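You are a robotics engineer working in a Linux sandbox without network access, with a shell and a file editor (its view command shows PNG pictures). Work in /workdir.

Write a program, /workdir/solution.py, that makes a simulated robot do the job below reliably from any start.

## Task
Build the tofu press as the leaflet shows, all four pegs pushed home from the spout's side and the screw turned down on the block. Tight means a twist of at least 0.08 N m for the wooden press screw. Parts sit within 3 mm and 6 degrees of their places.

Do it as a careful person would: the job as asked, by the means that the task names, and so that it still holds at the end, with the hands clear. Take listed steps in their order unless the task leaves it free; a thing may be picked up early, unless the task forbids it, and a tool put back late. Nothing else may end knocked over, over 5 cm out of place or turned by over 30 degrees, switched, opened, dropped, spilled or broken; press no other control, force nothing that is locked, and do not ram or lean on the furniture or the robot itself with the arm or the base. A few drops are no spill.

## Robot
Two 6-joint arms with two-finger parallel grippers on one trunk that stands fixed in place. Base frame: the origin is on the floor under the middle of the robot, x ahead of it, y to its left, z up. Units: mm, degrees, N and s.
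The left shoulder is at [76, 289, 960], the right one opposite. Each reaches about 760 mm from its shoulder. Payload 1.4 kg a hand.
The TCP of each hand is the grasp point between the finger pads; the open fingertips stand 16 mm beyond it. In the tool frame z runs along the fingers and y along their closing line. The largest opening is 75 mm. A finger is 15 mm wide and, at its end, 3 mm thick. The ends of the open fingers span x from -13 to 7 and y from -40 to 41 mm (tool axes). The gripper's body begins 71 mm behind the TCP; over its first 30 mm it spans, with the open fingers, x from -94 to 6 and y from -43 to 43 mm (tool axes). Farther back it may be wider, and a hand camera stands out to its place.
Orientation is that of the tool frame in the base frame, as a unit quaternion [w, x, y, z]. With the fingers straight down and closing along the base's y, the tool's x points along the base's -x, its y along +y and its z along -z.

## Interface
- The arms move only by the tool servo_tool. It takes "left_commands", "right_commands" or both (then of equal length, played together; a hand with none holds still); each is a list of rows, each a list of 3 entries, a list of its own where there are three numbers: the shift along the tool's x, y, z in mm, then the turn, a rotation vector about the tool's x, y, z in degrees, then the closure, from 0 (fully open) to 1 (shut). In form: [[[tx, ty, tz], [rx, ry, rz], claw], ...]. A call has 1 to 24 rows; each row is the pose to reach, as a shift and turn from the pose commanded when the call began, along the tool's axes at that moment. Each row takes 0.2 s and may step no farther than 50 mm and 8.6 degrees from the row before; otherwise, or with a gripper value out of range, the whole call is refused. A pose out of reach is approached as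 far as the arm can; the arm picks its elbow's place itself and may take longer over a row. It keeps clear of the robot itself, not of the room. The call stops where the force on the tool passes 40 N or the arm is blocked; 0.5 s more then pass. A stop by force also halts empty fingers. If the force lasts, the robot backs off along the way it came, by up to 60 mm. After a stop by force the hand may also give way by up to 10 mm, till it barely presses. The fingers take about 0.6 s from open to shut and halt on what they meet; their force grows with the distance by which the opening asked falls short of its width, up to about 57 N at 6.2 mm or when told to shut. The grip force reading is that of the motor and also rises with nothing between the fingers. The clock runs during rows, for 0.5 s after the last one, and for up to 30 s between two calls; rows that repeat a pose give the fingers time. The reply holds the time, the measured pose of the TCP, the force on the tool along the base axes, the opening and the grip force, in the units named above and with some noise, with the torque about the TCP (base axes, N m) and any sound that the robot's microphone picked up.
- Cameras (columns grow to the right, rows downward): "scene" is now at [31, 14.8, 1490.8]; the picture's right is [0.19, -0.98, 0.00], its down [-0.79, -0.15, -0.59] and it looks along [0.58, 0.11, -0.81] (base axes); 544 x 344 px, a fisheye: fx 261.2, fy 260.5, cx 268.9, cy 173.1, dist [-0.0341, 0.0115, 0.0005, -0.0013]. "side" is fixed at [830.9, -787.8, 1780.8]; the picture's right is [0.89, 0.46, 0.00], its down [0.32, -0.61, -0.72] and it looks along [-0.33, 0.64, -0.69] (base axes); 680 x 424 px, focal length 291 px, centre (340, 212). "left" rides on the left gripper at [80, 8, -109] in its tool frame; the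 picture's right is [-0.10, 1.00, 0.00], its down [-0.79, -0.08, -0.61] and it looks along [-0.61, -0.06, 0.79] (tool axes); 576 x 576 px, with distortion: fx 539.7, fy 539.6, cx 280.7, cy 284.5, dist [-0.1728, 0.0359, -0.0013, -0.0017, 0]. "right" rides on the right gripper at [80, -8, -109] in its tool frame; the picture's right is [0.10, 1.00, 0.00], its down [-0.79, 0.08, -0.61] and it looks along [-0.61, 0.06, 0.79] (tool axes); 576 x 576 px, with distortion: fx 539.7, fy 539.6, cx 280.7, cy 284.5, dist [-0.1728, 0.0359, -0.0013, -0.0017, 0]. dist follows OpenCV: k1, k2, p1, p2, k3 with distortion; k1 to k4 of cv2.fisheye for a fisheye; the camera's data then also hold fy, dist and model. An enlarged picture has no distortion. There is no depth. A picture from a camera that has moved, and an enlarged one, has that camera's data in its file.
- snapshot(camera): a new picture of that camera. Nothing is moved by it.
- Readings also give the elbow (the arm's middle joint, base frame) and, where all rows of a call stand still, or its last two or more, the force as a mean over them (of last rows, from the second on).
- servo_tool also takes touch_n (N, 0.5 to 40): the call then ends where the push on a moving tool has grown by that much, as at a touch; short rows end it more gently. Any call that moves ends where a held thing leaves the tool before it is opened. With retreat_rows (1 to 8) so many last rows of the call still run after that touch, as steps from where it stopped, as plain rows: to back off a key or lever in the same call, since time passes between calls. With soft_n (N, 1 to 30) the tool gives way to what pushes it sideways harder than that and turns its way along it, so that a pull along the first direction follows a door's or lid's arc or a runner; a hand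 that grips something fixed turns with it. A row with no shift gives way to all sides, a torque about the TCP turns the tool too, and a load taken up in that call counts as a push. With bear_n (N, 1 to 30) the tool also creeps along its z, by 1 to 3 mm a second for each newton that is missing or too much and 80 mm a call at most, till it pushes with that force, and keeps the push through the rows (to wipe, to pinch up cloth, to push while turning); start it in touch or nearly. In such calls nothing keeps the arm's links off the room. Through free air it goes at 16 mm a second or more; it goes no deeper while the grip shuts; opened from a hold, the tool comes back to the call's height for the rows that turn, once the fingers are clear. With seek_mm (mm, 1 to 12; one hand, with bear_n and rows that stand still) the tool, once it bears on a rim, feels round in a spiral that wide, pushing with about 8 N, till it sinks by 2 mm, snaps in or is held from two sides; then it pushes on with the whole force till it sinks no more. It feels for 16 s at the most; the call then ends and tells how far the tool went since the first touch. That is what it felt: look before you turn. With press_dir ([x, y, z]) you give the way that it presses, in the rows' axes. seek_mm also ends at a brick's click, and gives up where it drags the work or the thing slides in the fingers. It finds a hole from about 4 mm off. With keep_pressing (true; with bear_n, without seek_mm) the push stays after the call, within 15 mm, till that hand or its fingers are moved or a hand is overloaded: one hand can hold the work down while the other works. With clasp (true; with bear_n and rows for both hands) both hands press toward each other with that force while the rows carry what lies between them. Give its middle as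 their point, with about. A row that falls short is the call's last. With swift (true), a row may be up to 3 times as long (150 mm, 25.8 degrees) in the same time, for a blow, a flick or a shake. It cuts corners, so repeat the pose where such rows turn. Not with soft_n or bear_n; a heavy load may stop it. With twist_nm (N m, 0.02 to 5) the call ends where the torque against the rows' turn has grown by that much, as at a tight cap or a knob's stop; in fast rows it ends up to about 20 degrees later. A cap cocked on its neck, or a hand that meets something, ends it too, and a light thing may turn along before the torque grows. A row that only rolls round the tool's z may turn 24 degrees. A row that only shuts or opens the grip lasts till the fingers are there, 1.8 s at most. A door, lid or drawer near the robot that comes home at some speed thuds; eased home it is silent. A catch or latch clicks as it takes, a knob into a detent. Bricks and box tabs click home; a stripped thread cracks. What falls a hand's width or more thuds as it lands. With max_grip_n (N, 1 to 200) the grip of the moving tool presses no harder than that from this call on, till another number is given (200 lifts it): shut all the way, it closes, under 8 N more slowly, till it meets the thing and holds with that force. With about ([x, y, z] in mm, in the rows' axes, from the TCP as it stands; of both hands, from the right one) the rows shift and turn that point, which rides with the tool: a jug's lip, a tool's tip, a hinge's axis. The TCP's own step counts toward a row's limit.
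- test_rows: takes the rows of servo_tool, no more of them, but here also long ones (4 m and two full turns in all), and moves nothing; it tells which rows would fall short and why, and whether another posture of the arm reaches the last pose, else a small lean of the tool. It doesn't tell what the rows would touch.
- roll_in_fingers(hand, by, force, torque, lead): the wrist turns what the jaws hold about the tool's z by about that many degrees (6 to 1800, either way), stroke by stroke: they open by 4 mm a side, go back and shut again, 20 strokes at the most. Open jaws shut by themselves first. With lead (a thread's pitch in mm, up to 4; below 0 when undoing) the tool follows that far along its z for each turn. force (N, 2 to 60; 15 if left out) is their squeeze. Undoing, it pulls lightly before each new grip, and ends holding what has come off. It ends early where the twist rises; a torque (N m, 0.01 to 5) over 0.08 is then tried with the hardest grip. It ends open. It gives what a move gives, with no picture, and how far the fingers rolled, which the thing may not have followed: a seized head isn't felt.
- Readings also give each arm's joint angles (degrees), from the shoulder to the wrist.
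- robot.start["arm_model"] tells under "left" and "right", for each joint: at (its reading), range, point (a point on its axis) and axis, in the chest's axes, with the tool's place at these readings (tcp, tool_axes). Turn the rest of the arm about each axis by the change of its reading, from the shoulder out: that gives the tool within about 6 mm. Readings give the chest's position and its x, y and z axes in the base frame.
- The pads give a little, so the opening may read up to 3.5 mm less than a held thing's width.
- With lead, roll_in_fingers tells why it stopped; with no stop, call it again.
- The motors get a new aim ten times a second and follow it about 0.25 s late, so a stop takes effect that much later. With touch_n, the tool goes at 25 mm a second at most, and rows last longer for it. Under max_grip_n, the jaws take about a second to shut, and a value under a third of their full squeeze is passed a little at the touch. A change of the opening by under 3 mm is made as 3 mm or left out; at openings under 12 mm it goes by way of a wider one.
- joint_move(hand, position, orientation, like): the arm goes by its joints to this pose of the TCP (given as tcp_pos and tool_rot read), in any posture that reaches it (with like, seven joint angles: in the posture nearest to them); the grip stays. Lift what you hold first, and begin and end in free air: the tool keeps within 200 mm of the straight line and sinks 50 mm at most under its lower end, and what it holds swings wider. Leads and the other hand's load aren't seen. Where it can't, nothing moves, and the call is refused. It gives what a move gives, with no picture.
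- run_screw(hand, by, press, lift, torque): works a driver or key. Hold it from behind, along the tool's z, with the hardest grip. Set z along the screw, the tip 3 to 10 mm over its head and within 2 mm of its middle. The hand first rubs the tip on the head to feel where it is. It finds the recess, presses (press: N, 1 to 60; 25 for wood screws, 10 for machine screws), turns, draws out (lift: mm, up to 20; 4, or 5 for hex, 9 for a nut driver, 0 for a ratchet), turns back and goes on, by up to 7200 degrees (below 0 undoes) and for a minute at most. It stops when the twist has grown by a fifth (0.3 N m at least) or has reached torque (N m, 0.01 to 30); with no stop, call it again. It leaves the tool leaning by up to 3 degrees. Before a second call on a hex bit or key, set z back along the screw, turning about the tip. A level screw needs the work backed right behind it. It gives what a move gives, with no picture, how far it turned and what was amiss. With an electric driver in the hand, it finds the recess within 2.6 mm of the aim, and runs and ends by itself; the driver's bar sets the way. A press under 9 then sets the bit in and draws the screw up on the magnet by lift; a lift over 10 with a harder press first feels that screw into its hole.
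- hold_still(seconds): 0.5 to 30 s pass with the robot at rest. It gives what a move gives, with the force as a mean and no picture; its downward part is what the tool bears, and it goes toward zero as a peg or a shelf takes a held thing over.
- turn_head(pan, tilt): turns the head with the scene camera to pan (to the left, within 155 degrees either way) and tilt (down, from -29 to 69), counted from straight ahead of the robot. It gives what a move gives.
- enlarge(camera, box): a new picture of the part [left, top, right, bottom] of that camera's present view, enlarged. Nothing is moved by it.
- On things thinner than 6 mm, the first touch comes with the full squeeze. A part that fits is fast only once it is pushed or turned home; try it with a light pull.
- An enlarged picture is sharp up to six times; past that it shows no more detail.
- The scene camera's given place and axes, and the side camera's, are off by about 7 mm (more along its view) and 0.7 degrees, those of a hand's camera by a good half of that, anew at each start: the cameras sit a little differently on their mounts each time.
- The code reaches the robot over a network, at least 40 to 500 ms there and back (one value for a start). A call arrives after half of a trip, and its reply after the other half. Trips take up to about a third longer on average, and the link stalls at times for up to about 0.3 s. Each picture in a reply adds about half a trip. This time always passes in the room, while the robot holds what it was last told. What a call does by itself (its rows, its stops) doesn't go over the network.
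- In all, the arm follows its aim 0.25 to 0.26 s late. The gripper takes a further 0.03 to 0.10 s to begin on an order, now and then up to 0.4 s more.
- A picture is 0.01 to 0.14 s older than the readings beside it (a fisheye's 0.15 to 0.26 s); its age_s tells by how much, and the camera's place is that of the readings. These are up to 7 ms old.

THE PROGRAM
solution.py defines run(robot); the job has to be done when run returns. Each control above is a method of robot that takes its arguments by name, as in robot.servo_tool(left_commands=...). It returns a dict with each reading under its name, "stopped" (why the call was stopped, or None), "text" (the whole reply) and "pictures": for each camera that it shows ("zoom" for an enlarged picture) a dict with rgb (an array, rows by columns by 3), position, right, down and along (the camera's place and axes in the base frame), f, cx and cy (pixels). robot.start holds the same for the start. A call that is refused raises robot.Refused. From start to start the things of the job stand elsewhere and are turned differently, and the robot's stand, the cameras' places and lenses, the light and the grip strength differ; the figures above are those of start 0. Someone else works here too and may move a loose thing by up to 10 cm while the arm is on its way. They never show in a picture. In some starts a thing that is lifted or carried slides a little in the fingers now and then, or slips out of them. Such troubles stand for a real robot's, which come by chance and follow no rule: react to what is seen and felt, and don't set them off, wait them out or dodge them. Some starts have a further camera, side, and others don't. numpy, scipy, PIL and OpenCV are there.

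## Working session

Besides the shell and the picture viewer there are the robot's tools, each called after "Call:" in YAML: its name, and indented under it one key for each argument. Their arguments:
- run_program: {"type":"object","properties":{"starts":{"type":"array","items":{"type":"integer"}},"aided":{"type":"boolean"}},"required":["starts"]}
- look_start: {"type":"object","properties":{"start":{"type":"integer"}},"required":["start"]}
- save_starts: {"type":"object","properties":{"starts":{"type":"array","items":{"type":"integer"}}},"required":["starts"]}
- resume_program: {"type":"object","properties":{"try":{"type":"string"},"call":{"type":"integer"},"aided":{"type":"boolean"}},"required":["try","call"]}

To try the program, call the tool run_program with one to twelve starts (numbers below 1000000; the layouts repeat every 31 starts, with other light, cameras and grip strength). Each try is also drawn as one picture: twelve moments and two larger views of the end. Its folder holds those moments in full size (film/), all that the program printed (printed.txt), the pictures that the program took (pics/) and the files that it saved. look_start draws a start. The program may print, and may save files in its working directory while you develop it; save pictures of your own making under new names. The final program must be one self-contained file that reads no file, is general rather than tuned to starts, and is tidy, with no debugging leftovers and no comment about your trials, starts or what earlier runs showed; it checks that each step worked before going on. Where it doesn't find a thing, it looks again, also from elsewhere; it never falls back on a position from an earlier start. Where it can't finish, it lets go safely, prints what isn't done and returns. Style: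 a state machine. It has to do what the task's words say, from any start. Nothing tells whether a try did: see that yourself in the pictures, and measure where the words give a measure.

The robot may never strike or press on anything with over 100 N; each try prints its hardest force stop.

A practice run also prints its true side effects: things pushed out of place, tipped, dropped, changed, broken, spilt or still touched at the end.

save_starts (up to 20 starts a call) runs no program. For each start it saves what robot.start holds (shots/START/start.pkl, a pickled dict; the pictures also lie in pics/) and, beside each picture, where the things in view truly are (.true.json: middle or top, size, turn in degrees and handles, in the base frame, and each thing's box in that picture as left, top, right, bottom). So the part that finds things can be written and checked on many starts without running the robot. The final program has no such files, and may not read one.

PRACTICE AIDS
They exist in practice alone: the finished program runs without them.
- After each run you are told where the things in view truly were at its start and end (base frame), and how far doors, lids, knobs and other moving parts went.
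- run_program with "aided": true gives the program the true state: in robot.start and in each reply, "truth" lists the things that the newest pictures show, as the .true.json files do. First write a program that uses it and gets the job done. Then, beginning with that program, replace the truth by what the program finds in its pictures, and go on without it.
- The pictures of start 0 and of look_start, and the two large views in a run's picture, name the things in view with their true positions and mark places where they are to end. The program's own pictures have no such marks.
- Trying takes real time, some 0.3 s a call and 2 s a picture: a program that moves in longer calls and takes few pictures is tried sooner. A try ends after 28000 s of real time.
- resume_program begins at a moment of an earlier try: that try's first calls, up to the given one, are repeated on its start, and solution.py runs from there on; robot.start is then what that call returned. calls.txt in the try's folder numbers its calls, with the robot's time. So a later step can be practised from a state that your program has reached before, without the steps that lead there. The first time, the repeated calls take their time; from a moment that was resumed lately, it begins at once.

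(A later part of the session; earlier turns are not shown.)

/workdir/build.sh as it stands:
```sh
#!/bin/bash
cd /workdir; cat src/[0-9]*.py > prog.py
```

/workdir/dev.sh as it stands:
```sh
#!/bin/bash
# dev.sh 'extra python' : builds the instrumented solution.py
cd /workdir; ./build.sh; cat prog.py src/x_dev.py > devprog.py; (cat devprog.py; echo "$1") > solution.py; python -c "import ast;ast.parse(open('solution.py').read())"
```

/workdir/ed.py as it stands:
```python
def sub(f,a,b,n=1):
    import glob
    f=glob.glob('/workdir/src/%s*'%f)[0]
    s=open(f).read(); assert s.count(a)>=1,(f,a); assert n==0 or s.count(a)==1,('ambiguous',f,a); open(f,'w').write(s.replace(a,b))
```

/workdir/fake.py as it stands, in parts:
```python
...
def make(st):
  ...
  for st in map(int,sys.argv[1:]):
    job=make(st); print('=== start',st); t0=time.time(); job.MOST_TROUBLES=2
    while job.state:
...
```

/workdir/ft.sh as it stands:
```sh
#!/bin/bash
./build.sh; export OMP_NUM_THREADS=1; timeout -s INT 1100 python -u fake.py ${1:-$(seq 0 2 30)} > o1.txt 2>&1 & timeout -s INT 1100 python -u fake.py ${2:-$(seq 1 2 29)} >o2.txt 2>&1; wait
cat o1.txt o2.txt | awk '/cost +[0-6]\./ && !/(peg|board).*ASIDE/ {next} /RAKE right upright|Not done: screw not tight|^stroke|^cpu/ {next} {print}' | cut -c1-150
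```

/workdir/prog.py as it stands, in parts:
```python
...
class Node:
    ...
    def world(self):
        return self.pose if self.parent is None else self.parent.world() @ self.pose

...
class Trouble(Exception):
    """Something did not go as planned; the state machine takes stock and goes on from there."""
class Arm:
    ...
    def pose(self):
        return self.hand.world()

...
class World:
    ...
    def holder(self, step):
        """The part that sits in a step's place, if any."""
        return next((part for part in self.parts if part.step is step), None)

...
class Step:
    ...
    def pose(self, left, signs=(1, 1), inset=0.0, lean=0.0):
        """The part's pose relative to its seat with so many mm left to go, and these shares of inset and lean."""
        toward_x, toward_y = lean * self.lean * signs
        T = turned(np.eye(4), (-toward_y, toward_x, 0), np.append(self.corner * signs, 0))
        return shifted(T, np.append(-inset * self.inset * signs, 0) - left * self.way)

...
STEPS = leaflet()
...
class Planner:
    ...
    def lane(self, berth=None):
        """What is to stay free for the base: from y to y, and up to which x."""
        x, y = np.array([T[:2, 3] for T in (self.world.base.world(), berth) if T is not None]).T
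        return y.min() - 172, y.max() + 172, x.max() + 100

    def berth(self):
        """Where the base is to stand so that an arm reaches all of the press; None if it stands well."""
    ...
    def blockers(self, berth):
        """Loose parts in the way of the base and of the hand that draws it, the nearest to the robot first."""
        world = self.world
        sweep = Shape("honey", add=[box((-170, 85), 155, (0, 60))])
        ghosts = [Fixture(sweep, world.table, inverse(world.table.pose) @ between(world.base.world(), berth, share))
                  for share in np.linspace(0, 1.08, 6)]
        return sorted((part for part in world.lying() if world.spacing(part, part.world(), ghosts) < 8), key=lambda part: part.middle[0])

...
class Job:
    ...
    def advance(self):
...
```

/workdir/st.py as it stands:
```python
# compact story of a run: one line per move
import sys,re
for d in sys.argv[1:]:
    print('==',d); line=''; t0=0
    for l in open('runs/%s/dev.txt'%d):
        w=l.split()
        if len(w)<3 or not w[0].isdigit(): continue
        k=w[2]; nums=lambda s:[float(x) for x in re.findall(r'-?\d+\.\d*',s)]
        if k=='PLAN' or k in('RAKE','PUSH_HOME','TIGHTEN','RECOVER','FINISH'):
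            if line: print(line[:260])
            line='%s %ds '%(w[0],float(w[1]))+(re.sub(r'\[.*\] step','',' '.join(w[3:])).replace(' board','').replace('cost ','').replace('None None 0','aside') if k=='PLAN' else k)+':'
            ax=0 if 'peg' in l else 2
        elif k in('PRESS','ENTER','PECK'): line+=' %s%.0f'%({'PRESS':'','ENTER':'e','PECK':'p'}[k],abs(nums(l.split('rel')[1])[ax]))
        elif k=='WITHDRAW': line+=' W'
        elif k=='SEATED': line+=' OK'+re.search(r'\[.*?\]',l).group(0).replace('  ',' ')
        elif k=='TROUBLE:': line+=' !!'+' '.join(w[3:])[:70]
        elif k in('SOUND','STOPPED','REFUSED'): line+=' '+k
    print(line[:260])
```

```bash
cd /workdir; python - <<'E'
from ed import sub
sub('60','for height in (2.5, 12):','for height in (4, 12):')
E
./ft.sh > ft.out; grep -c . ft.out; grep -v "peg " ft.out | tr '\n' '|' | sed 's/=== start/\n/g' | cut -c1-400; grep "peg" ft.out | awk '$5>10.5 || /ASIDE/ && $5>13' | wc -l; grep -h "^cpu" o1.txt o2.txt | tr '\n' ' '
```

```text
89

 0| 3.7s screw      left  cost  7.4 w57 from [403. -82. 773.] z[ 0.2 -0.  -1. ] room 18 to [404. 497. 773.] z[ 0.1 -0.2 -1. ] room 30 ASIDE|
 2| 3.8s upright    right cost  7.7 w34 from [ 579. -354.  764.] z[-0.  -0.2 -1. ] room 12 to [ 418. -394.  764.] z[ 0.1  0.2 -1. ] room 45 ASIDE|
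 4| 3.5s screw      right cost  8.1 w57 from [441.  56. 764.] z[ 0.3 -0.  -0.9] room 40 to [ 425. -238.  771.] z[-0.1  0.3 -0.9] room 25 ASIDE| 3.1s screw      right cost  7.2 w57 from [ 425. -236.  772.] z[-0.   0.2 -1. ] room 39 to [ 413. -276.  772.] z[-0.  -0.2 -1. ] room 47 ASIDE|
 6| 4.8s grate      right cost  7.1 w14 from [ 302. -231.  754.] z[-0.  0. -1.] room 25 to [ 358. -678.  754.] z[-0.  0. -1.] room 19 ASIDE|
 8|
 10|
 12|
 14|
 16|
 18|
 20|
 22|
 24|
 26|      way close fetch None 1.0 13 14 3|
 28|
 30|
 1|
 3|
 5| 2.9s end board  left  cost  2.9 w12 from [456. 277. 789.] z[ 0.   0.3 -0.9] room 39 to [392. 476. 782.] z[-0.  -0.3 -0.9] room 28 ASIDE|
 7| 4.7s screw      left  cost  8.3 w57 from [370. 193. 800.] z[-0.3 -0.1 -0.9] room 26 to [326. 523. 749.] z[ 0.9 -0.3 -0.3] room 19 ASIDE|
 9|
 11| 2.6s screw      left  cost  8.4 w57 from [273. 143. 761.] z[-0.  0. -1.] room  8 to [361. 475. 760.] z[ 0.  0. -1.] room 53 ASIDE|
 13|
 15|
 17|
 19|
 21| 2.2s screw      left  cost  8.1 w57 from [514. 209. 762.] z[-0. -0. -1.] room 24 to [468. 282. 761.] z[ 0. -0. -1.] room 26 ASIDE|
 23|
 25| 2.4s screw      left  cost  7.4 w57 from [528. 481. 755.] z[ 0.   0.2 -1. ] room 31 to [383. 439. 755.] z[ 0.1 -0.1 -1. ] room 57 ASIDE|
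 27|
 29|
5
cpu 53 sim 932 looks 196 cpu 28 sim 836 looks 187 cpu 33 sim 901 looks 192 cpu 44 sim 950 looks 202 cpu 22 sim 816 looks 180 cpu 25 sim 826 looks 184 cpu 36 sim 830 looks 185 cpu 28 sim 870 looks 187 cpu 35 sim 825 looks 187 cpu 27 sim 894 looks 189 cpu 20 sim 784 looks 180 cpu 33 sim 914 looks 194 cpu 18 sim 827 looks 182 cpu 28 sim 891 looks 194 cpu 27 sim 817 looks 182 cpu 45 sim 936 looks 200 cpu 28 sim 823 looks 184 cpu 24 sim 901 looks 192 cpu 30 sim 871 looks 189 cpu 39 sim 849 looks 185 cpu 45 sim 881 looks 191 cpu 22 sim 826 looks 184 cpu 34 sim 801 looks 177 cpu 28 sim 824 looks 182 cpu 36 sim 829 looks 182 cpu 28 sim 814 looks 182 cpu 27 sim 886 looks 192 cpu 17 sim 811 looks 179 cpu 28 sim 889 looks 194 cpu 27 sim 772 looks 172 cpu 17 sim 783 looks 177 
```

```bash
cd /workdir; awk '/=== start 4/,/long board/' o1.txt | head -8 | cut -c1-150;  awk '/=== start 26/,/=== start 28/' o1.txt | grep -B2 -A1 "way close" | cut -c1-150; cat > k16.py <<'E'
from fake import *
job=make(4); w=job.world; P=job.planner
while not w.holder(STEPS[0]):
    if job.state=='choose':
        b=P.berth(); print('berth',b if b is None else b[:3,3],'base',w.base.world()[:3,3],P.lane(b),b is not None and [(p.name,p.middle) for p in P.blockers(b)],[t.pose[:2,3] for t in w.trays])
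    job.advance()
E
python k16.py
```

```text
=== start 4
 3.4s grate      right cost  6.7 w14 from [ 384. -112.  764.] z[ 0.  0. -1.] room 47 to [ 464. -544.  764.] z[ 0.  0. -1.] room 32 ASIDE
 2.2s block      left  cost  2.7 w45 from [420. 146. 769.] z[-0.  -0.3 -0.9] room 18 to [379. 516. 769.] z[ 0.1 -0.3 -0.9] room 37 ASIDE
 3.5s screw      right cost  8.1 w57 from [441.  56. 764.] z[ 0.3 -0.  -0.9] room 40 to [ 425. -238.  771.] z[-0.1  0.3 -0.9] room 25 ASIDE
 0.0s base       left  cost  1.9 w49 from [613. 126. 794.] z[ 0.6 -0.  -0.8] room 60 to [467. 146. 794.] z[ 0.6 -0.  -0.8] room 53 ASIDE
 0.1s long board left  cost  1.3 w17 from [609. 412. 807.] z[ 0.6 -0.  -0.8] room 68 to [511. 105. 821.] z[ 0.6 -0.  -0.8] room 71 short 0
 3.5s upright    right cost  5.7 w34 from [ 567. -312.  776.] z[ 0.  0. -1.] room 20 to [ 407. -368.  776.] z[ 0. -0. -1.] room 50 ASIDE
 0.1s upright    right cost  3.0 w34 from [ 422. -342.  775.] z[-0.2 -0.4 -0.9] room 25 to [ 455. -178.  860.] z[ 0.9  0.  -0.5] room 32 short 0
      way close fetch None 1.0 13 14 3
 3.6s peg        left  cost  8.1 w16 from [321. 241. 778.] z[-0. -0. -1.] room 45 to [404. 188. 777.] z[ 0. -0. -1.] room 45 ASIDE
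berth [462.  21. 748.] base [606.   1. 748.] (np.float64(-170.9608554482161), np.float64(193.0391445517839), np.float64(705.9688550547586)) [('grate', array([ 384.3, -111.7,  753. ])), ('block', array([420.1, 141.8, 758. ])), ('screw', array([422.9,  56.7, 754. ]))] [array([529.1, 329.4]), array([ 518.8, -326.7])]
berth [462.  21. 748.] base [606.   1. 748.] (np.float64(-170.9608554482161), np.float64(193.0391445517839), np.float64(705.9688550547586)) [('block', array([420.1, 141.8, 758. ])), ('screw', array([422.9,  56.7, 754. ]))] [array([529.1, 329.4]), array([ 518.8, -326.7])]
berth [462.  21. 748.] base [606.   1. 748.] (np.float64(-170.9608554482161), np.float64(193.0391445517839), np.float64(705.9688550547586)) [('screw', array([422.9,  56.7, 754. ]))] [array([529.1, 329.4]), array([ 518.8, -326.7])]
berth [462.  21. 748.] base [606.   1. 748.] (np.float64(-170.9608554482161), np.float64(193.0391445517839), np.float64(705.9688550547586)) [] [array([529.1, 329.4]), array([ 518.8, -326.7])]
berth None base [461.9  21.  748. ] (np.float64(-150.95276534775783), np.float64(193.04723465224217), np.float64(561.9179459019927)) False [array([529.1, 329.4]), array([ 518.8, -326.7])]
```

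```bash
cd /workdir; python - <<'E'
from ed import sub
sub('70','''raise Trouble(f"the {self.part.name} has shifted in the fingers")''','''raise Trouble(f"the arm does not reach all the way with the {self.part.name} held like this")''')
E
./dev.sh 'STOP = lambda job: job.troubles >= 9 or job.world.robot.clock > 3200'; cp -r src src_bak8; python -m pyflakes prog.py 2>&1 | head
```

```text
python3.13: No module named pyflakes
```

Call:
run_program:
  starts: [154,164,135,136,137,138,139,140,142,143,155,159]

```text
start 154: the program ran to its end; ended at 1952 s after 1176 calls; force stops 0; side effects: none; picture: runs/025_start154/film.png
truly, at the start (base frame, mm): tofu press base middle [569.0, -90.0, 771.0], turned -90.0 degrees; long side board middle [650.0, 229.0, 781.0], turned -94.0 degrees; long side board middle [595.0, 233.0, 781.0], turned -94.0 degrees; short end board middle [543.0, 282.0, 777.0], turned -94.0 degrees; short end board middle [488.0, 286.0, 777.0], turned -94.0 degrees; slatted drain grate middle [400.0, -395.0, 755.0], turned -83.0 degrees; press lid middle [502.0, -383.0, 776.0], turned -83.0 degrees; round pressure block middle [392.0, -62.0, 753.0], turned -128.0 degrees; press upright middle [646.0, -368.0, 757.0], turned 7.0 degrees; press upright middle [585.0, -376.0, 757.0], turned 7.0 degrees; cross beam middle [527.0, -513.0, 758.0], turned 7.0 degrees; locking peg middle [413.0, 348.0, 755.0], turned -94.0 degrees; locking peg middle [409.0, 304.0, 755.0], turned -94.0 degrees; locking peg middle [406.0, 260.0, 755.0], turned -94.0 degrees; locking peg middle [403.0, 217.0, 755.0], turned -94.0 degrees; wooden press screw middle [401.0, 26.0, 749.0], turned -10.0 degrees
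truly, at the end (base frame, mm): tofu press base middle [450.0, -70.0, 771.0], turned -89.0 degrees; long side board middle [415.0, -71.0, 795.0], turned -89.0 degrees; long side board middle [507.0, -69.0, 795.0], turned -89.0 degrees; short end board middle [461.0, 1.0, 799.0], turned -179.0 degrees; short end board middle [463.0, -141.0, 799.0], turned 1.0 degrees; slatted drain grate middle [461.0, -71.0, 777.0], turned 91.0 degrees; press lid middle [462.0, -71.0, 814.0], turned 91.0 degrees; round pressure block middle [463.0, -70.0, 848.0], turned 93.0 degrees; press upright middle [464.0, -195.0, 840.0], turned 91.0 degrees; press upright middle [459.0, 55.0, 840.0], turned 91.0 degrees; cross beam middle [462.0, -69.0, 881.0], turned 91.0 degrees; locking peg middle [454.0, 56.0, 896.0], turned -89.0 degrees; locking peg middle [453.0, 54.0, 785.0], turned -88.0 degrees; locking peg middle [458.0, -195.0, 896.0], turned -89.0 degrees; locking peg middle [458.0, -195.0, 785.0], turned -89.0 degrees; wooden press screw middle [462.0, -69.0, 894.0], turned 51.0 degrees
fit: the end board does not go in
The press is built and its screw is tight.
steps 15 troubles 1 calls 1176 clock 1951.3 cpu 194

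start 164: the program ran to its end; ended at 1745 s after 1080 calls; force stops 0; side effects: none; picture: runs/025_start164/film.png
truly, at the start (base frame, mm): tofu press base middle [563.0, -50.0, 771.0], turned -90.0 degrees; long side board middle [657.0, 273.0, 781.0], turned -90.0 degrees; long side board middle [602.0, 273.0, 781.0], turned -90.0 degrees; short end board middle [547.0, 318.0, 777.0], turned -90.0 degrees; short end board middle [492.0, 318.0, 777.0], turned -90.0 degrees; slatted drain grate middle [412.0, -340.0, 755.0], turned -86.0 degrees; press lid middle [514.0, -333.0, 776.0], turned -86.0 degrees; round pressure block middle [527.0, 179.0, 760.0], turned 10.0 degrees; press upright middle [659.0, -326.0, 757.0], turned 4.0 degrees; press upright middle [597.0, -330.0, 757.0], turned 4.0 degrees; cross beam middle [533.0, -464.0, 758.0], turned 4.0 degrees; locking peg middle [412.0, 375.0, 755.0], turned -90.0 degrees; locking peg middle [412.0, 331.0, 755.0], turned -90.0 degrees; locking peg middle [412.0, 287.0, 755.0], turned -90.0 degrees; locking peg middle [412.0, 243.0, 755.0], turned -90.0 degrees; wooden press screw middle [394.0, 68.0, 749.0], turned -1.0 degrees
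truly, at the end (base frame, mm): tofu press base middle [467.0, -56.0, 771.0], turned -89.0 degrees; long side board middle [432.0, -57.0, 795.0], turned -89.0 degrees; long side board middle [524.0, -55.0, 795.0], turned -89.0 degrees; short end board middle [477.0, 15.0, 799.0], turned -179.0 degrees; short end board middle [478.0, -127.0, 799.0], turned -179.0 degrees; slatted drain grate middle [477.0, -55.0, 777.0], turned -89.0 degrees; press lid middle [477.0, -55.0, 814.0], turned -89.0 degrees; round pressure block middle [477.0, -54.0, 848.0], turned 22.0 degrees; press upright middle [479.0, -180.0, 840.0], turned 91.0 degrees; press upright middle [476.0, 69.0, 840.0], turned 91.0 degrees; cross beam middle [478.0, -55.0, 881.0], turned 91.0 degrees; locking peg middle [470.0, 69.0, 785.0], turned -89.0 degrees; locking peg middle [474.0, -180.0, 896.0], turned -90.0 degrees; locking peg middle [470.0, 70.0, 896.0], turned -89.0 degrees; wooden press screw middle [478.0, -55.0, 894.0], turned 91.0 degrees; press parts tray middle [527.0, -372.0, 745.0], turned -86.0 degrees
fit: the right arm was stopped: stopped in row 5 (right hand): the held thing left the tool; the commanded pose is now the measured one
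The press is built and its screw is tight.
steps 15 troubles 1 calls 1080 clock 1744.2 cpu 169

start 135: the program ran to its end; ended at 2083 s after 1058 calls; force stops 0; side effects: none; picture: runs/025_start135/film.png
truly, at the start (base frame, mm): tofu press base middle [535.0, -89.0, 771.0], turned -88.0 degrees; long side board middle [620.0, 225.0, 781.0], turned -90.0 degrees; long side board middle [565.0, 225.0, 781.0], turned -90.0 degrees; short end board middle [510.0, 270.0, 777.0], turned -90.0 degrees; short end board middle [455.0, 270.0, 777.0], turned -90.0 degrees; slatted drain grate middle [349.0, -371.0, 755.0], turned -88.0 degrees; press lid middle [452.0, -368.0, 776.0], turned -88.0 degrees; round pressure block middle [355.0, -51.0, 753.0], turned 73.0 degrees; press upright middle [597.0, -365.0, 757.0], turned 2.0 degrees; press upright middle [535.0, -367.0, 757.0], turned 2.0 degrees; cross beam middle [466.0, -499.0, 758.0], turned 2.0 degrees; locking peg middle [375.0, 327.0, 755.0], turned -90.0 degrees; locking peg middle [375.0, 283.0, 755.0], turned -90.0 degrees; locking peg middle [375.0, 239.0, 755.0], turned -90.0 degrees; locking peg middle [375.0, 195.0, 755.0], turned -90.0 degrees; wooden press screw middle [288.0, 120.0, 749.0], turned -117.0 degrees
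truly, at the end (base frame, mm): tofu press base middle [462.0, -72.0, 771.0], turned -88.0 degrees; long side board middle [427.0, -74.0, 795.0], turned -88.0 degrees; long side board middle [520.0, -71.0, 795.0], turned -88.0 degrees; short end board middle [475.0, -144.0, 799.0], turned 2.0 degrees; short end board middle [471.0, -1.0, 799.0], turned 2.0 degrees; slatted drain grate middle [475.0, -71.0, 777.0], turned -88.0 degrees; press lid middle [473.0, -71.0, 814.0], turned 92.0 degrees; round pressure block middle [473.0, -71.0, 848.0], turned -54.0 degrees; press upright middle [477.0, -196.0, 840.0], turned 92.0 degrees; press upright middle [469.0, 54.0, 840.0], turned 92.0 degrees; cross beam middle [473.0, -71.0, 881.0], turned 92.0 degrees; locking peg middle [463.0, 53.0, 785.0], turned -88.0 degrees; locking peg middle [463.0, 54.0, 896.0], turned -88.0 degrees; locking peg middle [471.0, -196.0, 896.0], turned -89.0 degrees; locking peg middle [471.0, -196.0, 785.0], turned -89.0 degrees; wooden press screw middle [473.0, -71.0, 894.0], turned 132.0 degrees
fetch: the base is not where it was expected
fit: the left arm was stopped: stopped in row 7 (left hand): the held thing left the tool; the commanded pose is now the measured one
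The press is built and its screw is tight.
steps 15 troubles 2 calls 1058 clock 2081.2 cpu 202

start 136: the program ran to its end; ended at 1670 s after 1094 calls; force stops 0; side effects: none; picture: runs/025_start136/film.png
truly, at the start (base frame, mm): tofu press base middle [508.0, 17.0, 771.0], turned -93.0 degrees; long side board middle [620.0, 325.0, 781.0], turned -90.0 degrees; long side board middle [565.0, 325.0, 781.0], turned -90.0 degrees; short end board middle [510.0, 370.0, 777.0], turned -90.0 degrees; short end board middle [455.0, 370.0, 777.0], turned -90.0 degrees; slatted drain grate middle [361.0, -270.0, 755.0], turned -95.0 degrees; press lid middle [464.0, -279.0, 776.0], turned -95.0 degrees; round pressure block middle [344.0, 136.0, 753.0], turned -13.0 degrees; press upright middle [608.0, -293.0, 757.0], turned -5.0 degrees; press upright middle [546.0, -288.0, 757.0], turned -5.0 degrees; cross beam middle [462.0, -411.0, 758.0], turned -5.0 degrees; locking peg middle [375.0, 427.0, 755.0], turned -90.0 degrees; locking peg middle [375.0, 383.0, 755.0], turned -90.0 degrees; locking peg middle [375.0, 339.0, 755.0], turned -90.0 degrees; locking peg middle [375.0, 295.0, 755.0], turned -90.0 degrees; wooden press screw middle [349.0, 46.0, 749.0], turned 72.0 degrees
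truly, at the end (base frame, mm): tofu press base middle [459.0, 20.0, 771.0], turned -91.0 degrees; long side board middle [424.0, 20.0, 795.0], turned -91.0 degrees; long side board middle [517.0, 18.0, 795.0], turned -92.0 degrees; short end board middle [472.0, 90.0, 799.0], turned -1.0 degrees; short end board middle [468.0, -52.0, 799.0], turned 179.0 degrees; slatted drain grate middle [471.0, 18.0, 777.0], turned -92.0 degrees; press lid middle [471.0, 19.0, 814.0], turned -91.0 degrees; round pressure block middle [471.0, 19.0, 848.0], turned 27.0 degrees; press upright middle [467.0, -105.0, 840.0], turned 89.0 degrees; press upright middle [473.0, 144.0, 840.0], turned 89.0 degrees; cross beam middle [471.0, 20.0, 881.0], turned 89.0 degrees; locking peg middle [467.0, 144.0, 785.0], turned -91.0 degrees; locking peg middle [461.0, -105.0, 896.0], turned -91.0 degrees; locking peg middle [468.0, 144.0, 896.0], turned -91.0 degrees; wooden press screw middle [471.0, 20.0, 894.0], turned 88.0 degrees; press parts tray middle [470.0, -319.0, 745.0], turned -95.0 degrees
The press is built and its screw is tight.
steps 15 troubles 0 calls 1094 clock 1669.7 cpu 174

start 137: the program ran to its end; ended at 1051 s after 442 calls; force stops 0; side effects: none; picture: runs/025_start137/film.png
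truly, at the start (base frame, mm): tofu press base middle [573.0, -50.0, 771.0], turned -89.0 degrees; long side board middle [670.0, 275.0, 781.0], turned -90.0 degrees; long side board middle [615.0, 275.0, 781.0], turned -90.0 degrees; short end board middle [560.0, 320.0, 777.0], turned -90.0 degrees; short end board middle [505.0, 320.0, 777.0], turned -90.0 degrees; slatted drain grate middle [414.0, -316.0, 755.0], turned -91.0 degrees; press lid middle [517.0, -317.0, 776.0], turned -91.0 degrees; round pressure block middle [359.0, 53.0, 753.0], turned -94.0 degrees; press upright middle [662.0, -322.0, 757.0], turned -1.0 degrees; press upright middle [600.0, -321.0, 757.0], turned -1.0 degrees; cross beam middle [525.0, -450.0, 758.0], turned -1.0 degrees; locking peg middle [425.0, 377.0, 755.0], turned -90.0 degrees; locking peg middle [425.0, 333.0, 755.0], turned -90.0 degrees; locking peg middle [425.0, 289.0, 755.0], turned -90.0 degrees; locking peg middle [425.0, 245.0, 755.0], turned -90.0 degrees; wooden press screw middle [479.0, 513.0, 749.0], turned -157.0 degrees
truly, at the end (base frame, mm): tofu press base middle [456.0, -52.0, 771.0], turned -92.0 degrees; long side board middle [681.0, 187.0, 797.0], turned -28.0 degrees; long side board middle [661.0, 147.0, 757.0], turned -4.0 degrees; short end board middle [465.0, -126.0, 799.0], turned -1.0 degrees; short end board middle [762.0, 194.0, 788.0], turned -114.0 degrees; slatted drain grate middle [414.0, -316.0, 755.0], turned -91.0 degrees; press lid middle [517.0, -317.0, 776.0], turned -91.0 degrees; round pressure block middle [384.0, 444.0, 753.0], turned -34.0 degrees; press upright middle [662.0, -322.0, 757.0], turned -1.0 degrees; press upright middle [600.0, -321.0, 757.0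], turned -1.0 degrees; cross beam middle [525.0, -450.0, 758.0], turned -1.0 degrees; locking peg middle [425.0, 377.0, 755.0], turned -90.0 degrees; locking peg middle [425.0, 333.0, 755.0], turned -90.0 degrees; locking peg middle [425.0, 289.0, 755.0], turned -90.0 degrees; locking peg middle [425.0, 245.0, 755.0], turned -90.0 degrees; wooden press screw middle [479.0, 513.0, 749.0], turned -157.0 degrees
fit: the end board does not go in
put_down: the end board is not where it was expected
put_down: something lies where the end board was to be laid
search: no end board is found
choose: the end board is out of reach
fetch: the left hand has met something on its way to the end board
fetch: the left hand has missed the end board
fetch: the left hand has met something on its way to the end board
fetch: the left hand has missed the end board
Not done: end board not fitted, grate not fitted, lid not fitted, block not fitted, upright not fitted, upright not fitted, peg not fitted, peg not fitted, beam not fitted, peg not fitted, peg not fitted, screw not fitted, screw not tight
steps 3 troubles 9 calls 442 clock 1050.7 cpu 307

start 138: the program ran to its end; ended at 1588 s after 1025 calls; force stops 0; side effects: none; picture: runs/025_start138/film.png
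truly, at the start (base frame, mm): tofu press base middle [536.0, -38.0, 771.0], turned -92.0 degrees; long side board middle [610.0, 273.0, 781.0], turned -94.0 degrees; long side board middle [555.0, 277.0, 781.0], turned -94.0 degrees; short end board middle [503.0, 325.0, 777.0], turned -94.0 degrees; short end board middle [448.0, 329.0, 777.0], turned -94.0 degrees; slatted drain grate middle [361.0, -324.0, 755.0], turned -88.0 degrees; press lid middle [464.0, -321.0, 776.0], turned -88.0 degrees; round pressure block middle [330.0, 56.0, 753.0], turned -78.0 degrees; press upright middle [609.0, -319.0, 757.0], turned 2.0 degrees; press upright middle [547.0, -321.0, 757.0], turned 2.0 degrees; cross beam middle [478.0, -453.0, 758.0], turned 2.0 degrees; locking peg middle [372.0, 391.0, 755.0], turned -94.0 degrees; locking peg middle [369.0, 347.0, 755.0], turned -94.0 degrees; locking peg middle [366.0, 303.0, 755.0], turned -94.0 degrees; locking peg middle [363.0, 259.0, 755.0], turned -94.0 degrees; wooden press screw middle [344.0, -107.0, 749.0], turned -165.0 degrees
truly, at the end (base frame, mm): tofu press base middle [451.0, -57.0, 771.0], turned -93.0 degrees; long side board middle [416.0, -56.0, 795.0], turned -93.0 degrees; long side board middle [508.0, -60.0, 795.0], turned -93.0 degrees; short end board middle [458.0, -130.0, 799.0], turned 177.0 degrees; short end board middle [465.0, 13.0, 799.0], turned 177.0 degrees; slatted drain grate middle [462.0, -60.0, 777.0], turned -93.0 degrees; press lid middle [463.0, -60.0, 814.0], turned -92.0 degrees; round pressure block middle [463.0, -59.0, 848.0], turned -180.0 degrees; press upright middle [457.0, -183.0, 840.0], turned 87.0 degrees; press upright middle [468.0, 67.0, 840.0], turned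 87.0 degrees; cross beam middle [463.0, -57.0, 881.0], turned 88.0 degrees; locking peg middle [462.0, 67.0, 785.0], turned -92.0 degrees; locking peg middle [451.0, -182.0, 896.0], turned -93.0 degrees; locking peg middle [462.0, 68.0, 896.0], turned -92.0 degrees; locking peg middle [451.0, -183.0, 785.0], turned -92.0 degrees; wooden press screw middle [463.0, -57.0, 894.0], turned 68.0 degrees
The press is built and its screw is tight.
steps 15 troubles 0 calls 1025 clock 1587.2 cpu 160

start 139: the program ran to its end; ended at 1894 s after 1095 calls; force stops 0; side effects: none; picture: runs/025_start139/film.png
truly, at the start (base frame, mm): tofu press base middle [574.0, 9.0, 771.0], turned -94.0 degrees; long side board middle [670.0, 325.0, 781.0], turned -90.0 degrees; long side board middle [615.0, 325.0, 781.0], turned -90.0 degrees; short end board middle [560.0, 370.0, 777.0], turned -90.0 degrees; short end board middle [505.0, 370.0, 777.0], turned -90.0 degrees; slatted drain grate middle [422.0, -265.0, 755.0], turned -90.0 degrees; press lid middle [525.0, -265.0, 776.0], turned -90.0 degrees; round pressure block middle [384.0, 63.0, 753.0], turned 149.0 degrees; press upright middle [670.0, -267.0, 757.0], turned 0.0 degrees; press upright middle [608.0, -267.0, 757.0], turned 0.0 degrees; cross beam middle [535.0, -397.0, 758.0], turned 0.0 degrees; locking peg middle [425.0, 427.0, 755.0], turned -90.0 degrees; locking peg middle [425.0, 383.0, 755.0], turned -90.0 degrees; locking peg middle [425.0, 339.0, 755.0], turned -90.0 degrees; locking peg middle [425.0, 295.0, 755.0], turned -90.0 degrees; wooden press screw middle [470.0, 539.0, 749.0], turned -74.0 degrees
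truly, at the end (base frame, mm): tofu press base middle [466.0, 13.0, 771.0], turned -92.0 degrees; long side board middle [431.0, 14.0, 795.0], turned -92.0 degrees; long side board middle [523.0, 10.0, 795.0], turned -92.0 degrees; short end board middle [479.0, 84.0, 799.0], turned 178.0 degrees; short end board middle [473.0, -59.0, 799.0], turned 178.0 degrees; slatted drain grate middle [476.0, 13.0, 777.0], turned -92.0 degrees; press lid middle [476.0, 14.0, 814.0], turned -92.0 degrees; round pressure block middle [476.0, 14.0, 848.0], turned -173.0 degrees; press upright middle [472.0, -112.0, 840.0], turned 88.0 degrees; press upright middle [482.0, 138.0, 840.0], turned 88.0 degrees; cross beam middle [478.0, 14.0, 881.0], turned 88.0 degrees; locking peg middle [466.0, -111.0, 785.0], turned -92.0 degrees; locking peg middle [477.0, 139.0, 896.0], turned -92.0 degrees; locking peg middle [466.0, -112.0, 896.0], turned -92.0 degrees; locking peg middle [477.0, 138.0, 785.0], turned -92.0 degrees; wooden press screw middle [478.0, 14.0, 894.0], turned 128.0 degrees
fit: the base is not where it was expected
fit: the left arm was stopped: stopped in row 6 (left hand): the held thing left the tool; the commanded pose is now the measured one
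The press is built and its screw is tight.
steps 15 troubles 2 calls 1095 clock 1892.6 cpu 200

start 140: the program ran to its end; ended at 1690 s after 988 calls; force stops 0; side effects: none; picture: runs/025_start140/film.png
truly, at the start (base frame, mm): tofu press base middle [536.0, -35.0, 771.0], turned -86.0 degrees; long side board middle [620.0, 275.0, 781.0], turned -90.0 degrees; long side board middle [565.0, 275.0, 781.0], turned -90.0 degrees; short end board middle [510.0, 320.0, 777.0], turned -90.0 degrees; short end board middle [455.0, 320.0, 777.0], turned -90.0 degrees; slatted drain grate middle [357.0, -364.0, 755.0], turned -80.0 degrees; press lid middle [456.0, -337.0, 776.0], turned -89.0 degrees; round pressure block middle [360.0, -51.0, 753.0], turned -78.0 degrees; press upright middle [601.0, -338.0, 757.0], turned 1.0 degrees; press upright middle [539.0, -339.0, 757.0], turned 1.0 degrees; cross beam middle [467.0, -469.0, 758.0], turned 1.0 degrees; locking peg middle [375.0, 377.0, 755.0], turned -90.0 degrees; locking peg middle [375.0, 333.0, 755.0], turned -90.0 degrees; locking peg middle [375.0, 289.0, 755.0], turned -90.0 degrees; locking peg middle [375.0, 245.0, 755.0], turned -90.0 degrees; wooden press screw middle [277.0, 373.0, 749.0], turned 85.0 degrees
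truly, at the end (base frame, mm): tofu press base middle [450.0, -53.0, 771.0], turned -88.0 degrees; long side board middle [415.0, -54.0, 795.0], turned -88.0 degrees; long side board middle [507.0, -51.0, 795.0], turned -88.0 degrees; short end board middle [463.0, -123.0, 799.0], turned -178.0 degrees; short end board middle [459.0, 19.0, 799.0], turned 2.0 degrees; slatted drain grate middle [461.0, -52.0, 777.0], turned 91.0 degrees; press lid middle [460.0, -52.0, 814.0], turned -88.0 degrees; round pressure block middle [460.0, -52.0, 848.0], turned 5.0 degrees; press upright middle [464.0, -177.0, 840.0], turned 92.0 degrees; press upright middle [457.0, 72.0, 840.0], turned 92.0 degrees; cross beam middle [461.0, -53.0, 881.0], turned 92.0 degrees; locking peg middle [459.0, -177.0, 896.0], turned -88.0 degrees; locking peg middle [451.0, 73.0, 785.0], turned -88.0 degrees; locking peg middle [451.0, 72.0, 896.0], turned -88.0 degrees; locking peg middle [458.0, -178.0, 785.0], turned -88.0 degrees; wooden press screw middle [461.0, -53.0, 894.0], turned 72.0 degrees
fetch: the base is not where it was expected
The press is built and its screw is tight.
steps 15 troubles 1 calls 988 clock 1689.2 cpu 164

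start 142: the program ran to its end; ended at 1926 s after 1109 calls; force stops 0; side effects: none; picture: runs/025_start142/film.png
truly, at the start (base frame, mm): tofu press base middle [510.0, -140.0, 771.0], turned -89.0 degrees; long side board middle [612.0, 186.0, 781.0], turned -87.0 degrees; long side board middle [557.0, 183.0, 781.0], turned -87.0 degrees; short end board middle [500.0, 226.0, 777.0], turned -87.0 degrees; short end board middle [445.0, 223.0, 777.0], turned -87.0 degrees; slatted drain grate middle [363.0, -438.0, 755.0], turned -90.0 degrees; press lid middle [466.0, -437.0, 776.0], turned -90.0 degrees; round pressure block middle [476.0, 97.0, 760.0], turned -87.0 degrees; press upright middle [611.0, -438.0, 757.0], turned 0.0 degrees; press upright middle [549.0, -438.0, 757.0], turned 0.0 degrees; cross beam middle [477.0, -569.0, 758.0], turned 0.0 degrees; locking peg middle [363.0, 277.0, 755.0], turned -87.0 degrees; locking peg middle [365.0, 233.0, 755.0], turned -87.0 degrees; locking peg middle [366.0, 189.0, 755.0], turned -87.0 degrees; locking peg middle [368.0, 145.0, 755.0], turned -87.0 degrees; wooden press screw middle [351.0, -269.0, 749.0], turned -1.0 degrees
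truly, at the end (base frame, mm): tofu press base middle [457.0, -132.0, 771.0], turned -88.0 degrees; long side board middle [423.0, -134.0, 795.0], turned -89.0 degrees; long side board middle [515.0, -131.0, 795.0], turned -88.0 degrees; short end board middle [467.0, -62.0, 799.0], turned 2.0 degrees; short end board middle [471.0, -203.0, 799.0], turned -178.0 degrees; slatted drain grate middle [469.0, -131.0, 777.0], turned 91.0 degrees; press lid middle [468.0, -132.0, 814.0], turned 92.0 degrees; round pressure block middle [468.0, -132.0, 848.0], turned -57.0 degrees; press upright middle [472.0, -257.0, 840.0], turned 92.0 degrees; press upright middle [465.0, -7.0, 840.0], turned 92.0 degrees; cross beam middle [469.0, -132.0, 881.0], turned 92.0 degrees; locking peg middle [459.0, -7.0, 896.0], turned -89.0 degrees; locking peg middle [467.0, -257.0, 896.0], turned -92.0 degrees; locking peg middle [459.0, -7.0, 785.0], turned -88.0 degrees; locking peg middle [466.0, -257.0, 785.0], turned -88.0 degrees; wooden press screw middle [469.0, -132.0, 894.0], turned 132.0 degrees
fit: the end board does not go in
fetch: the right hand has missed the peg
The press is built and its screw is tight.
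steps 15 troubles 2 calls 1109 clock 1924.8 cpu 169

start 143: the program ran to its end; ended at 1984 s after 1018 calls; force stops 0; side effects: none; picture: runs/025_start143/film.png
truly, at the start (base frame, mm): tofu press base middle [511.0, -37.0, 771.0], turned -86.0 degrees; long side board middle [608.0, 279.0, 781.0], turned -91.0 degrees; long side board middle [553.0, 280.0, 781.0], turned -91.0 degrees; short end board middle [499.0, 326.0, 777.0], turned -91.0 degrees; short end board middle [444.0, 327.0, 777.0], turned -91.0 degrees; slatted drain grate middle [364.0, -321.0, 755.0], turned -91.0 degrees; press lid middle [467.0, -323.0, 776.0], turned -91.0 degrees; round pressure block middle [467.0, 199.0, 760.0], turned -91.0 degrees; press upright middle [612.0, -327.0, 757.0], turned -1.0 degrees; press upright middle [550.0, -326.0, 757.0], turned -1.0 degrees; cross beam middle [475.0, -455.0, 758.0], turned -1.0 degrees; locking peg middle [365.0, 386.0, 755.0], turned -91.0 degrees; locking peg middle [364.0, 342.0, 755.0], turned -91.0 degrees; locking peg middle [364.0, 298.0, 755.0], turned -91.0 degrees; locking peg middle [363.0, 254.0, 755.0], turned -91.0 degrees; wooden press screw middle [338.0, 35.0, 749.0], turned -123.0 degrees
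truly, at the end (base frame, mm): tofu press base middle [443.0, -54.0, 771.0], turned -92.0 degrees; long side board middle [408.0, -54.0, 795.0], turned -92.0 degrees; long side board middle [500.0, -57.0, 795.0], turned -92.0 degrees; short end board middle [456.0, 16.0, 799.0], turned 178.0 degrees; short end board middle [450.0, -127.0, 799.0], turned 178.0 degrees; slatted drain grate middle [453.0, -57.0, 777.0], turned -92.0 degrees; press lid middle [454.0, -56.0, 814.0], turned -92.0 degrees; round pressure block middle [453.0, -55.0, 848.0], turned -84.0 degrees; press upright middle [449.0, -179.0, 840.0], turned 88.0 degrees; press upright middle [459.0, 71.0, 840.0], turned 88.0 degrees; cross beam middle [455.0, -54.0, 881.0], turned 88.0 degrees; locking peg middle [453.0, 71.0, 896.0], turned -92.0 degrees; locking peg middle [453.0, 70.0, 785.0], turned -92.0 degrees; locking peg middle [444.0, -178.0, 896.0], turned -93.0 degrees; locking peg middle [443.0, -179.0, 785.0], turned -93.0 degrees; wooden press screw middle [455.0, -54.0, 894.0], turned 48.0 degrees
fit: the base is not where it was expected
The press is built and its screw is tight.
steps 15 troubles 1 calls 1018 clock 1982.5 cpu 179

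start 155: the program ran to its end; ended at 1833 s after 1074 calls; force stops 0; side effects: none; picture: runs/025_start155/film.png
truly, at the start (base frame, mm): tofu press base middle [585.0, -87.0, 771.0], turned -84.0 degrees; long side board middle [665.0, 234.0, 781.0], turned -89.0 degrees; long side board middle [610.0, 233.0, 781.0], turned -89.0 degrees; short end board middle [555.0, 277.0, 777.0], turned -89.0 degrees; short end board middle [500.0, 277.0, 777.0], turned -89.0 degrees; slatted drain grate middle [393.0, -369.0, 755.0], turned -92.0 degrees; press lid middle [496.0, -372.0, 776.0], turned -92.0 degrees; round pressure block middle [412.0, 44.0, 753.0], turned 95.0 degrees; press upright middle [641.0, -378.0, 757.0], turned -2.0 degrees; press upright middle [579.0, -376.0, 757.0], turned -2.0 degrees; cross beam middle [503.0, -504.0, 758.0], turned -2.0 degrees; locking peg middle [419.0, 333.0, 755.0], turned -89.0 degrees; locking peg middle [420.0, 289.0, 755.0], turned -89.0 degrees; locking peg middle [420.0, 245.0, 755.0], turned -89.0 degrees; locking peg middle [421.0, 201.0, 755.0], turned -89.0 degrees; wooden press screw middle [416.0, -93.0, 749.0], turned -92.0 degrees
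truly, at the end (base frame, mm): tofu press base middle [466.0, -79.0, 771.0], turned -91.0 degrees; long side board middle [431.0, -79.0, 795.0], turned -91.0 degrees; long side board middle [524.0, -81.0, 795.0], turned -91.0 degrees; short end board middle [480.0, -9.0, 799.0], turned -2.0 degrees; short end board middle [476.0, -151.0, 799.0], turned -1.0 degrees; slatted drain grate middle [477.0, -80.0, 777.0], turned -92.0 degrees; press lid middle [478.0, -79.0, 814.0], turned 89.0 degrees; round pressure block middle [478.0, -79.0, 848.0], turned -17.0 degrees; press upright middle [475.0, -204.0, 840.0], turned 89.0 degrees; press upright middle [480.0, 46.0, 840.0], turned 89.0 degrees; cross beam middle [478.0, -79.0, 881.0], turned 89.0 degrees; locking peg middle [475.0, 47.0, 896.0], turned -91.0 degrees; locking peg middle [469.0, -203.0, 896.0], turned -91.0 degrees; locking peg middle [474.0, 46.0, 785.0], turned -91.0 degrees; locking peg middle [469.0, -204.0, 785.0], turned -91.0 degrees; wooden press screw middle [478.0, -79.0, 894.0], turned 69.0 degrees
The press is built and its screw is tight.
steps 15 troubles 0 calls 1074 clock 1831.7 cpu 173

start 159: the program ran to its end; ended at 690 s after 347 calls; force stops 0; side effects: none; picture: runs/025_start159/film.png
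truly, at the start (base frame, mm): tofu press base middle [594.0, 14.0, 771.0], turned -93.0 degrees; long side board middle [661.0, 338.0, 781.0], turned -90.0 degrees; long side board middle [606.0, 338.0, 781.0], turned -90.0 degrees; short end board middle [552.0, 384.0, 777.0], turned -90.0 degrees; short end board middle [497.0, 384.0, 777.0], turned -90.0 degrees; slatted drain grate middle [384.0, -101.0, 748.0], turned -109.0 degrees; press lid middle [512.0, -277.0, 776.0], turned -94.0 degrees; round pressure block middle [419.0, 153.0, 753.0], turned 17.0 degrees; press upright middle [656.0, -289.0, 757.0], turned -4.0 degrees; press upright middle [594.0, -285.0, 757.0], turned -4.0 degrees; cross beam middle [512.0, -409.0, 758.0], turned -4.0 degrees; locking peg middle [417.0, 441.0, 755.0], turned -90.0 degrees; locking peg middle [417.0, 397.0, 755.0], turned -90.0 degrees; locking peg middle [417.0, 353.0, 755.0], turned -90.0 degrees; locking peg middle [416.0, 309.0, 755.0], turned -90.0 degrees; wooden press screw middle [423.0, 68.0, 749.0], turned 87.0 degrees
truly, at the end (base frame, mm): tofu press base middle [456.0, 25.0, 771.0], turned -93.0 degrees; long side board middle [513.0, 22.0, 795.0], turned -93.0 degrees; long side board middle [458.0, 28.0, 775.0], turned -94.0 degrees; short end board middle [554.0, 384.0, 777.0], turned -90.0 degrees; short end board middle [499.0, 384.0, 777.0], turned -90.0 degrees; slatted drain grate middle [427.0, -528.0, 748.0], turned 70.0 degrees; press lid middle [512.0, -277.0, 776.0], turned -94.0 degrees; round pressure block middle [481.0, 252.0, 760.0], turned 56.0 degrees; press upright middle [656.0, -289.0, 757.0], turned -4.0 degrees; press upright middle [594.0, -285.0, 757.0], turned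 -4.0 degrees; cross beam middle [513.0, -409.0, 758.0], turned -4.0 degrees; locking peg middle [419.0, 442.0, 755.0], turned -90.0 degrees; locking peg middle [419.0, 398.0, 755.0], turned -90.0 degrees; locking peg middle [419.0, 354.0, 755.0], turned -90.0 degrees; locking peg middle [419.0, 310.0, 755.0], turned -90.0 degrees; wooden press screw middle [428.0, -250.0, 756.0], turned -170.0 degrees
fit: the left arm was stopped: stopped in row 19 (left hand): the held thing left the tool; the commanded pose is now the measured one
fit: the long board does not go in
choose: the long board is out of reach
fetch: the right hand has missed the long board
fetch: the right hand has missed the long board
fetch: the right hand has missed the long board
fetch: the right hand has missed the long board
choose: the long board is out of reach
fetch: the right hand has missed the long board
Not done: long board not fitted, end board not fitted, end board not fitted, grate not fitted, lid not fitted, block not fitted, upright not fitted, upright not fitted, peg not fitted, peg not fitted, beam not fitted, peg not fitted, peg not fitted, screw not fitted, screw not tight
steps 1 troubles 9 calls 347 clock 689.8 cpu 256
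```

```bash
cd /workdir; python st.py 025_start137 025_start159 | cut -c1-420
```

```text
== 025_start137
21 54s block left 2.7 w45  aside:
38 93s base left 1.9 w49  aside:
52 122s long left 1.3 w17  0 (1, -1) 0: e1 0 OK[ 0. -0.1 0.5]
79 165s long left 1.6 w17  1 (1, -1) 0: e1 1 OK[ 0. -0.2 0.2]
103 205s end left 2.8 w12  2 (1, 1) 0: e54 42 29 31 24 18 7 1 OK[ 0.5 -0.4 0.4]
134 259s end left 0.3 w12  3 (1, 1) 0: e67 67 66 45 39 37 35 37 38 38 38 38 37 38 38 38 37 38 37 38 38 39 37 W e55 44 36 39 38 38 38 38 38 38 38 38 37 38 38 39 38 38 38 W e55 46 36 38 38 38 38 38 37 38 38 38 37 38 37 38 37 38 37 W e54 45 36 38 37 38 37 38 37 3
298 577s RECOVER: !!the end board is not where it was expected
301 584s RECOVER: !!something lies where the end board was to be laid
307 602s RECOVER:
317 611s end left 3.7 w60  aside:
335 659s end left 1.1 w12  2 (1, 1) 0: e54 42 30 20 18 9 0 OK[-0. -2.1 0.3] !!no end board is found
371 731s RECOVER: !!the end board is out of reach
377 731s RECOVER:
383 731s end left 5.0 w60  aside: !!the left hand has met something on its way to the end board
390 843s RECOVER:
399 852s end left 5.1 w60  aside: !!the left hand has missed the end board
407 914s RECOVER:
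417 924s end left 7.6 w60  aside: !!the left hand has met something on its way to the end board
423 980s RECOVER:
432 989s end left 7.7 w60  aside: !!the left hand has missed the end board
== 025_start159
21 47s grate right 6.7 w14  aside:
39 83s block left 2.7 w45  aside:
59 118s screw right 8.3 w57  aside:
79 157s base left 1.9 w49  aside:
92 184s long left 1.3 w17  0 (-1, -1) 0: STOPPED !!the left arm was stopped: stopped in row 19 (left hand): the held thin
104 202s RECOVER:
115 212s long left 3.4 w17  0 (-1, -1) 0: e15 16 W e12 11 W e9 7 W e7 6 7 6 W !!the long board does not go in
181 317s RECOVER:
190 331s RECOVER:
199 340s long left 3.5 w17  0 (-1, -1) 0: e6 4 1 OK[0.3 0.2 0.5]
229 402s RECOVER: !!the long board is out of reach
238 411s RECOVER:
244 411s long right 15.6 w17  aside: !!the right hand has missed the long board
255 485s RECOVER:
264 492s long right 20.5 w17  aside: !!the right hand has missed the long board
275 528s RECOVER:
284 535s long right 25.5 w17  aside: !!the right hand has missed the long board
295 567s RECOVER:
304 574s long right 30.5 w17  aside: !!the right hand has missed the long board
315 605s RECOVER:
324 612s long right 35.5 w17  aside: !!the long board is out of reach
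326 635s RECOVER:
335 661s long right 8.6 w17  1 (1, -1) 0: !!the right hand has missed the long board
```

```bash
cd /workdir; python st.py 025_start154 025_start142 025_start164 025_start135 025_start139 025_start140 025_start143 | grep "==\|!!" | cut -c1-420
```

```text
== 025_start154
143 270s end left 3.3 w12  2 (1, 1) 0: e56 44 36 26 30 30 31 31 30 30 30 30 30 27 30 29 30 29 30 W e53 40 31 31 27 31 31 26 30 30 31 27 30 28 30 29 30 30 30 W !!the end board does not go in
== 025_start142
126 234s end right 1.9 w12  2 (1, -1) 0: e52 40 31 28 28 28 29 29 29 29 29 29 27 29 29 30 28 28 29 W e52 41 32 26 30 28 29 29 30 28 26 28 30 29 29 30 29 29 29 W e52 40 31 28 30 28 30 29 27 27 30 29 30 30 30 30 30 29 29 W !!the end board does not go in
589 1052s peg right 4.6 w16  12 (1, 1) 0: !!the right hand has missed the peg
== 025_start164
414 702s beam right 3.1 w42  11 (-1, 1) 0: STOPPED !!the right arm was stopped: stopped in row 5 (right hand): the held thi
== 025_start135
55 128s long left 0.3 w12  0 (-1, -1) 0: !!the base is not where it was expected
463 912s peg left 3.5 w16  12 (1, 1) 12: STOPPED SOUND !!the left arm was stopped: stopped in row 7 (left hand): the held thing
== 025_start139
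287 500s upright right 4.1 w34  7 (1, -1) 0: e39 36 !!the base is not where it was expected W
535 922s peg left 2.4 w16  13 (1, 1) 0: STOPPED !!the left arm was stopped: stopped in row 6 (left hand): the held thing
== 025_start140
21 53s block left 2.7 w45  aside: !!the base is not where it was expected
== 025_start143
52 129s long left 1.3 w17  0 (1, -1) 0: !!the base is not where it was expected
```

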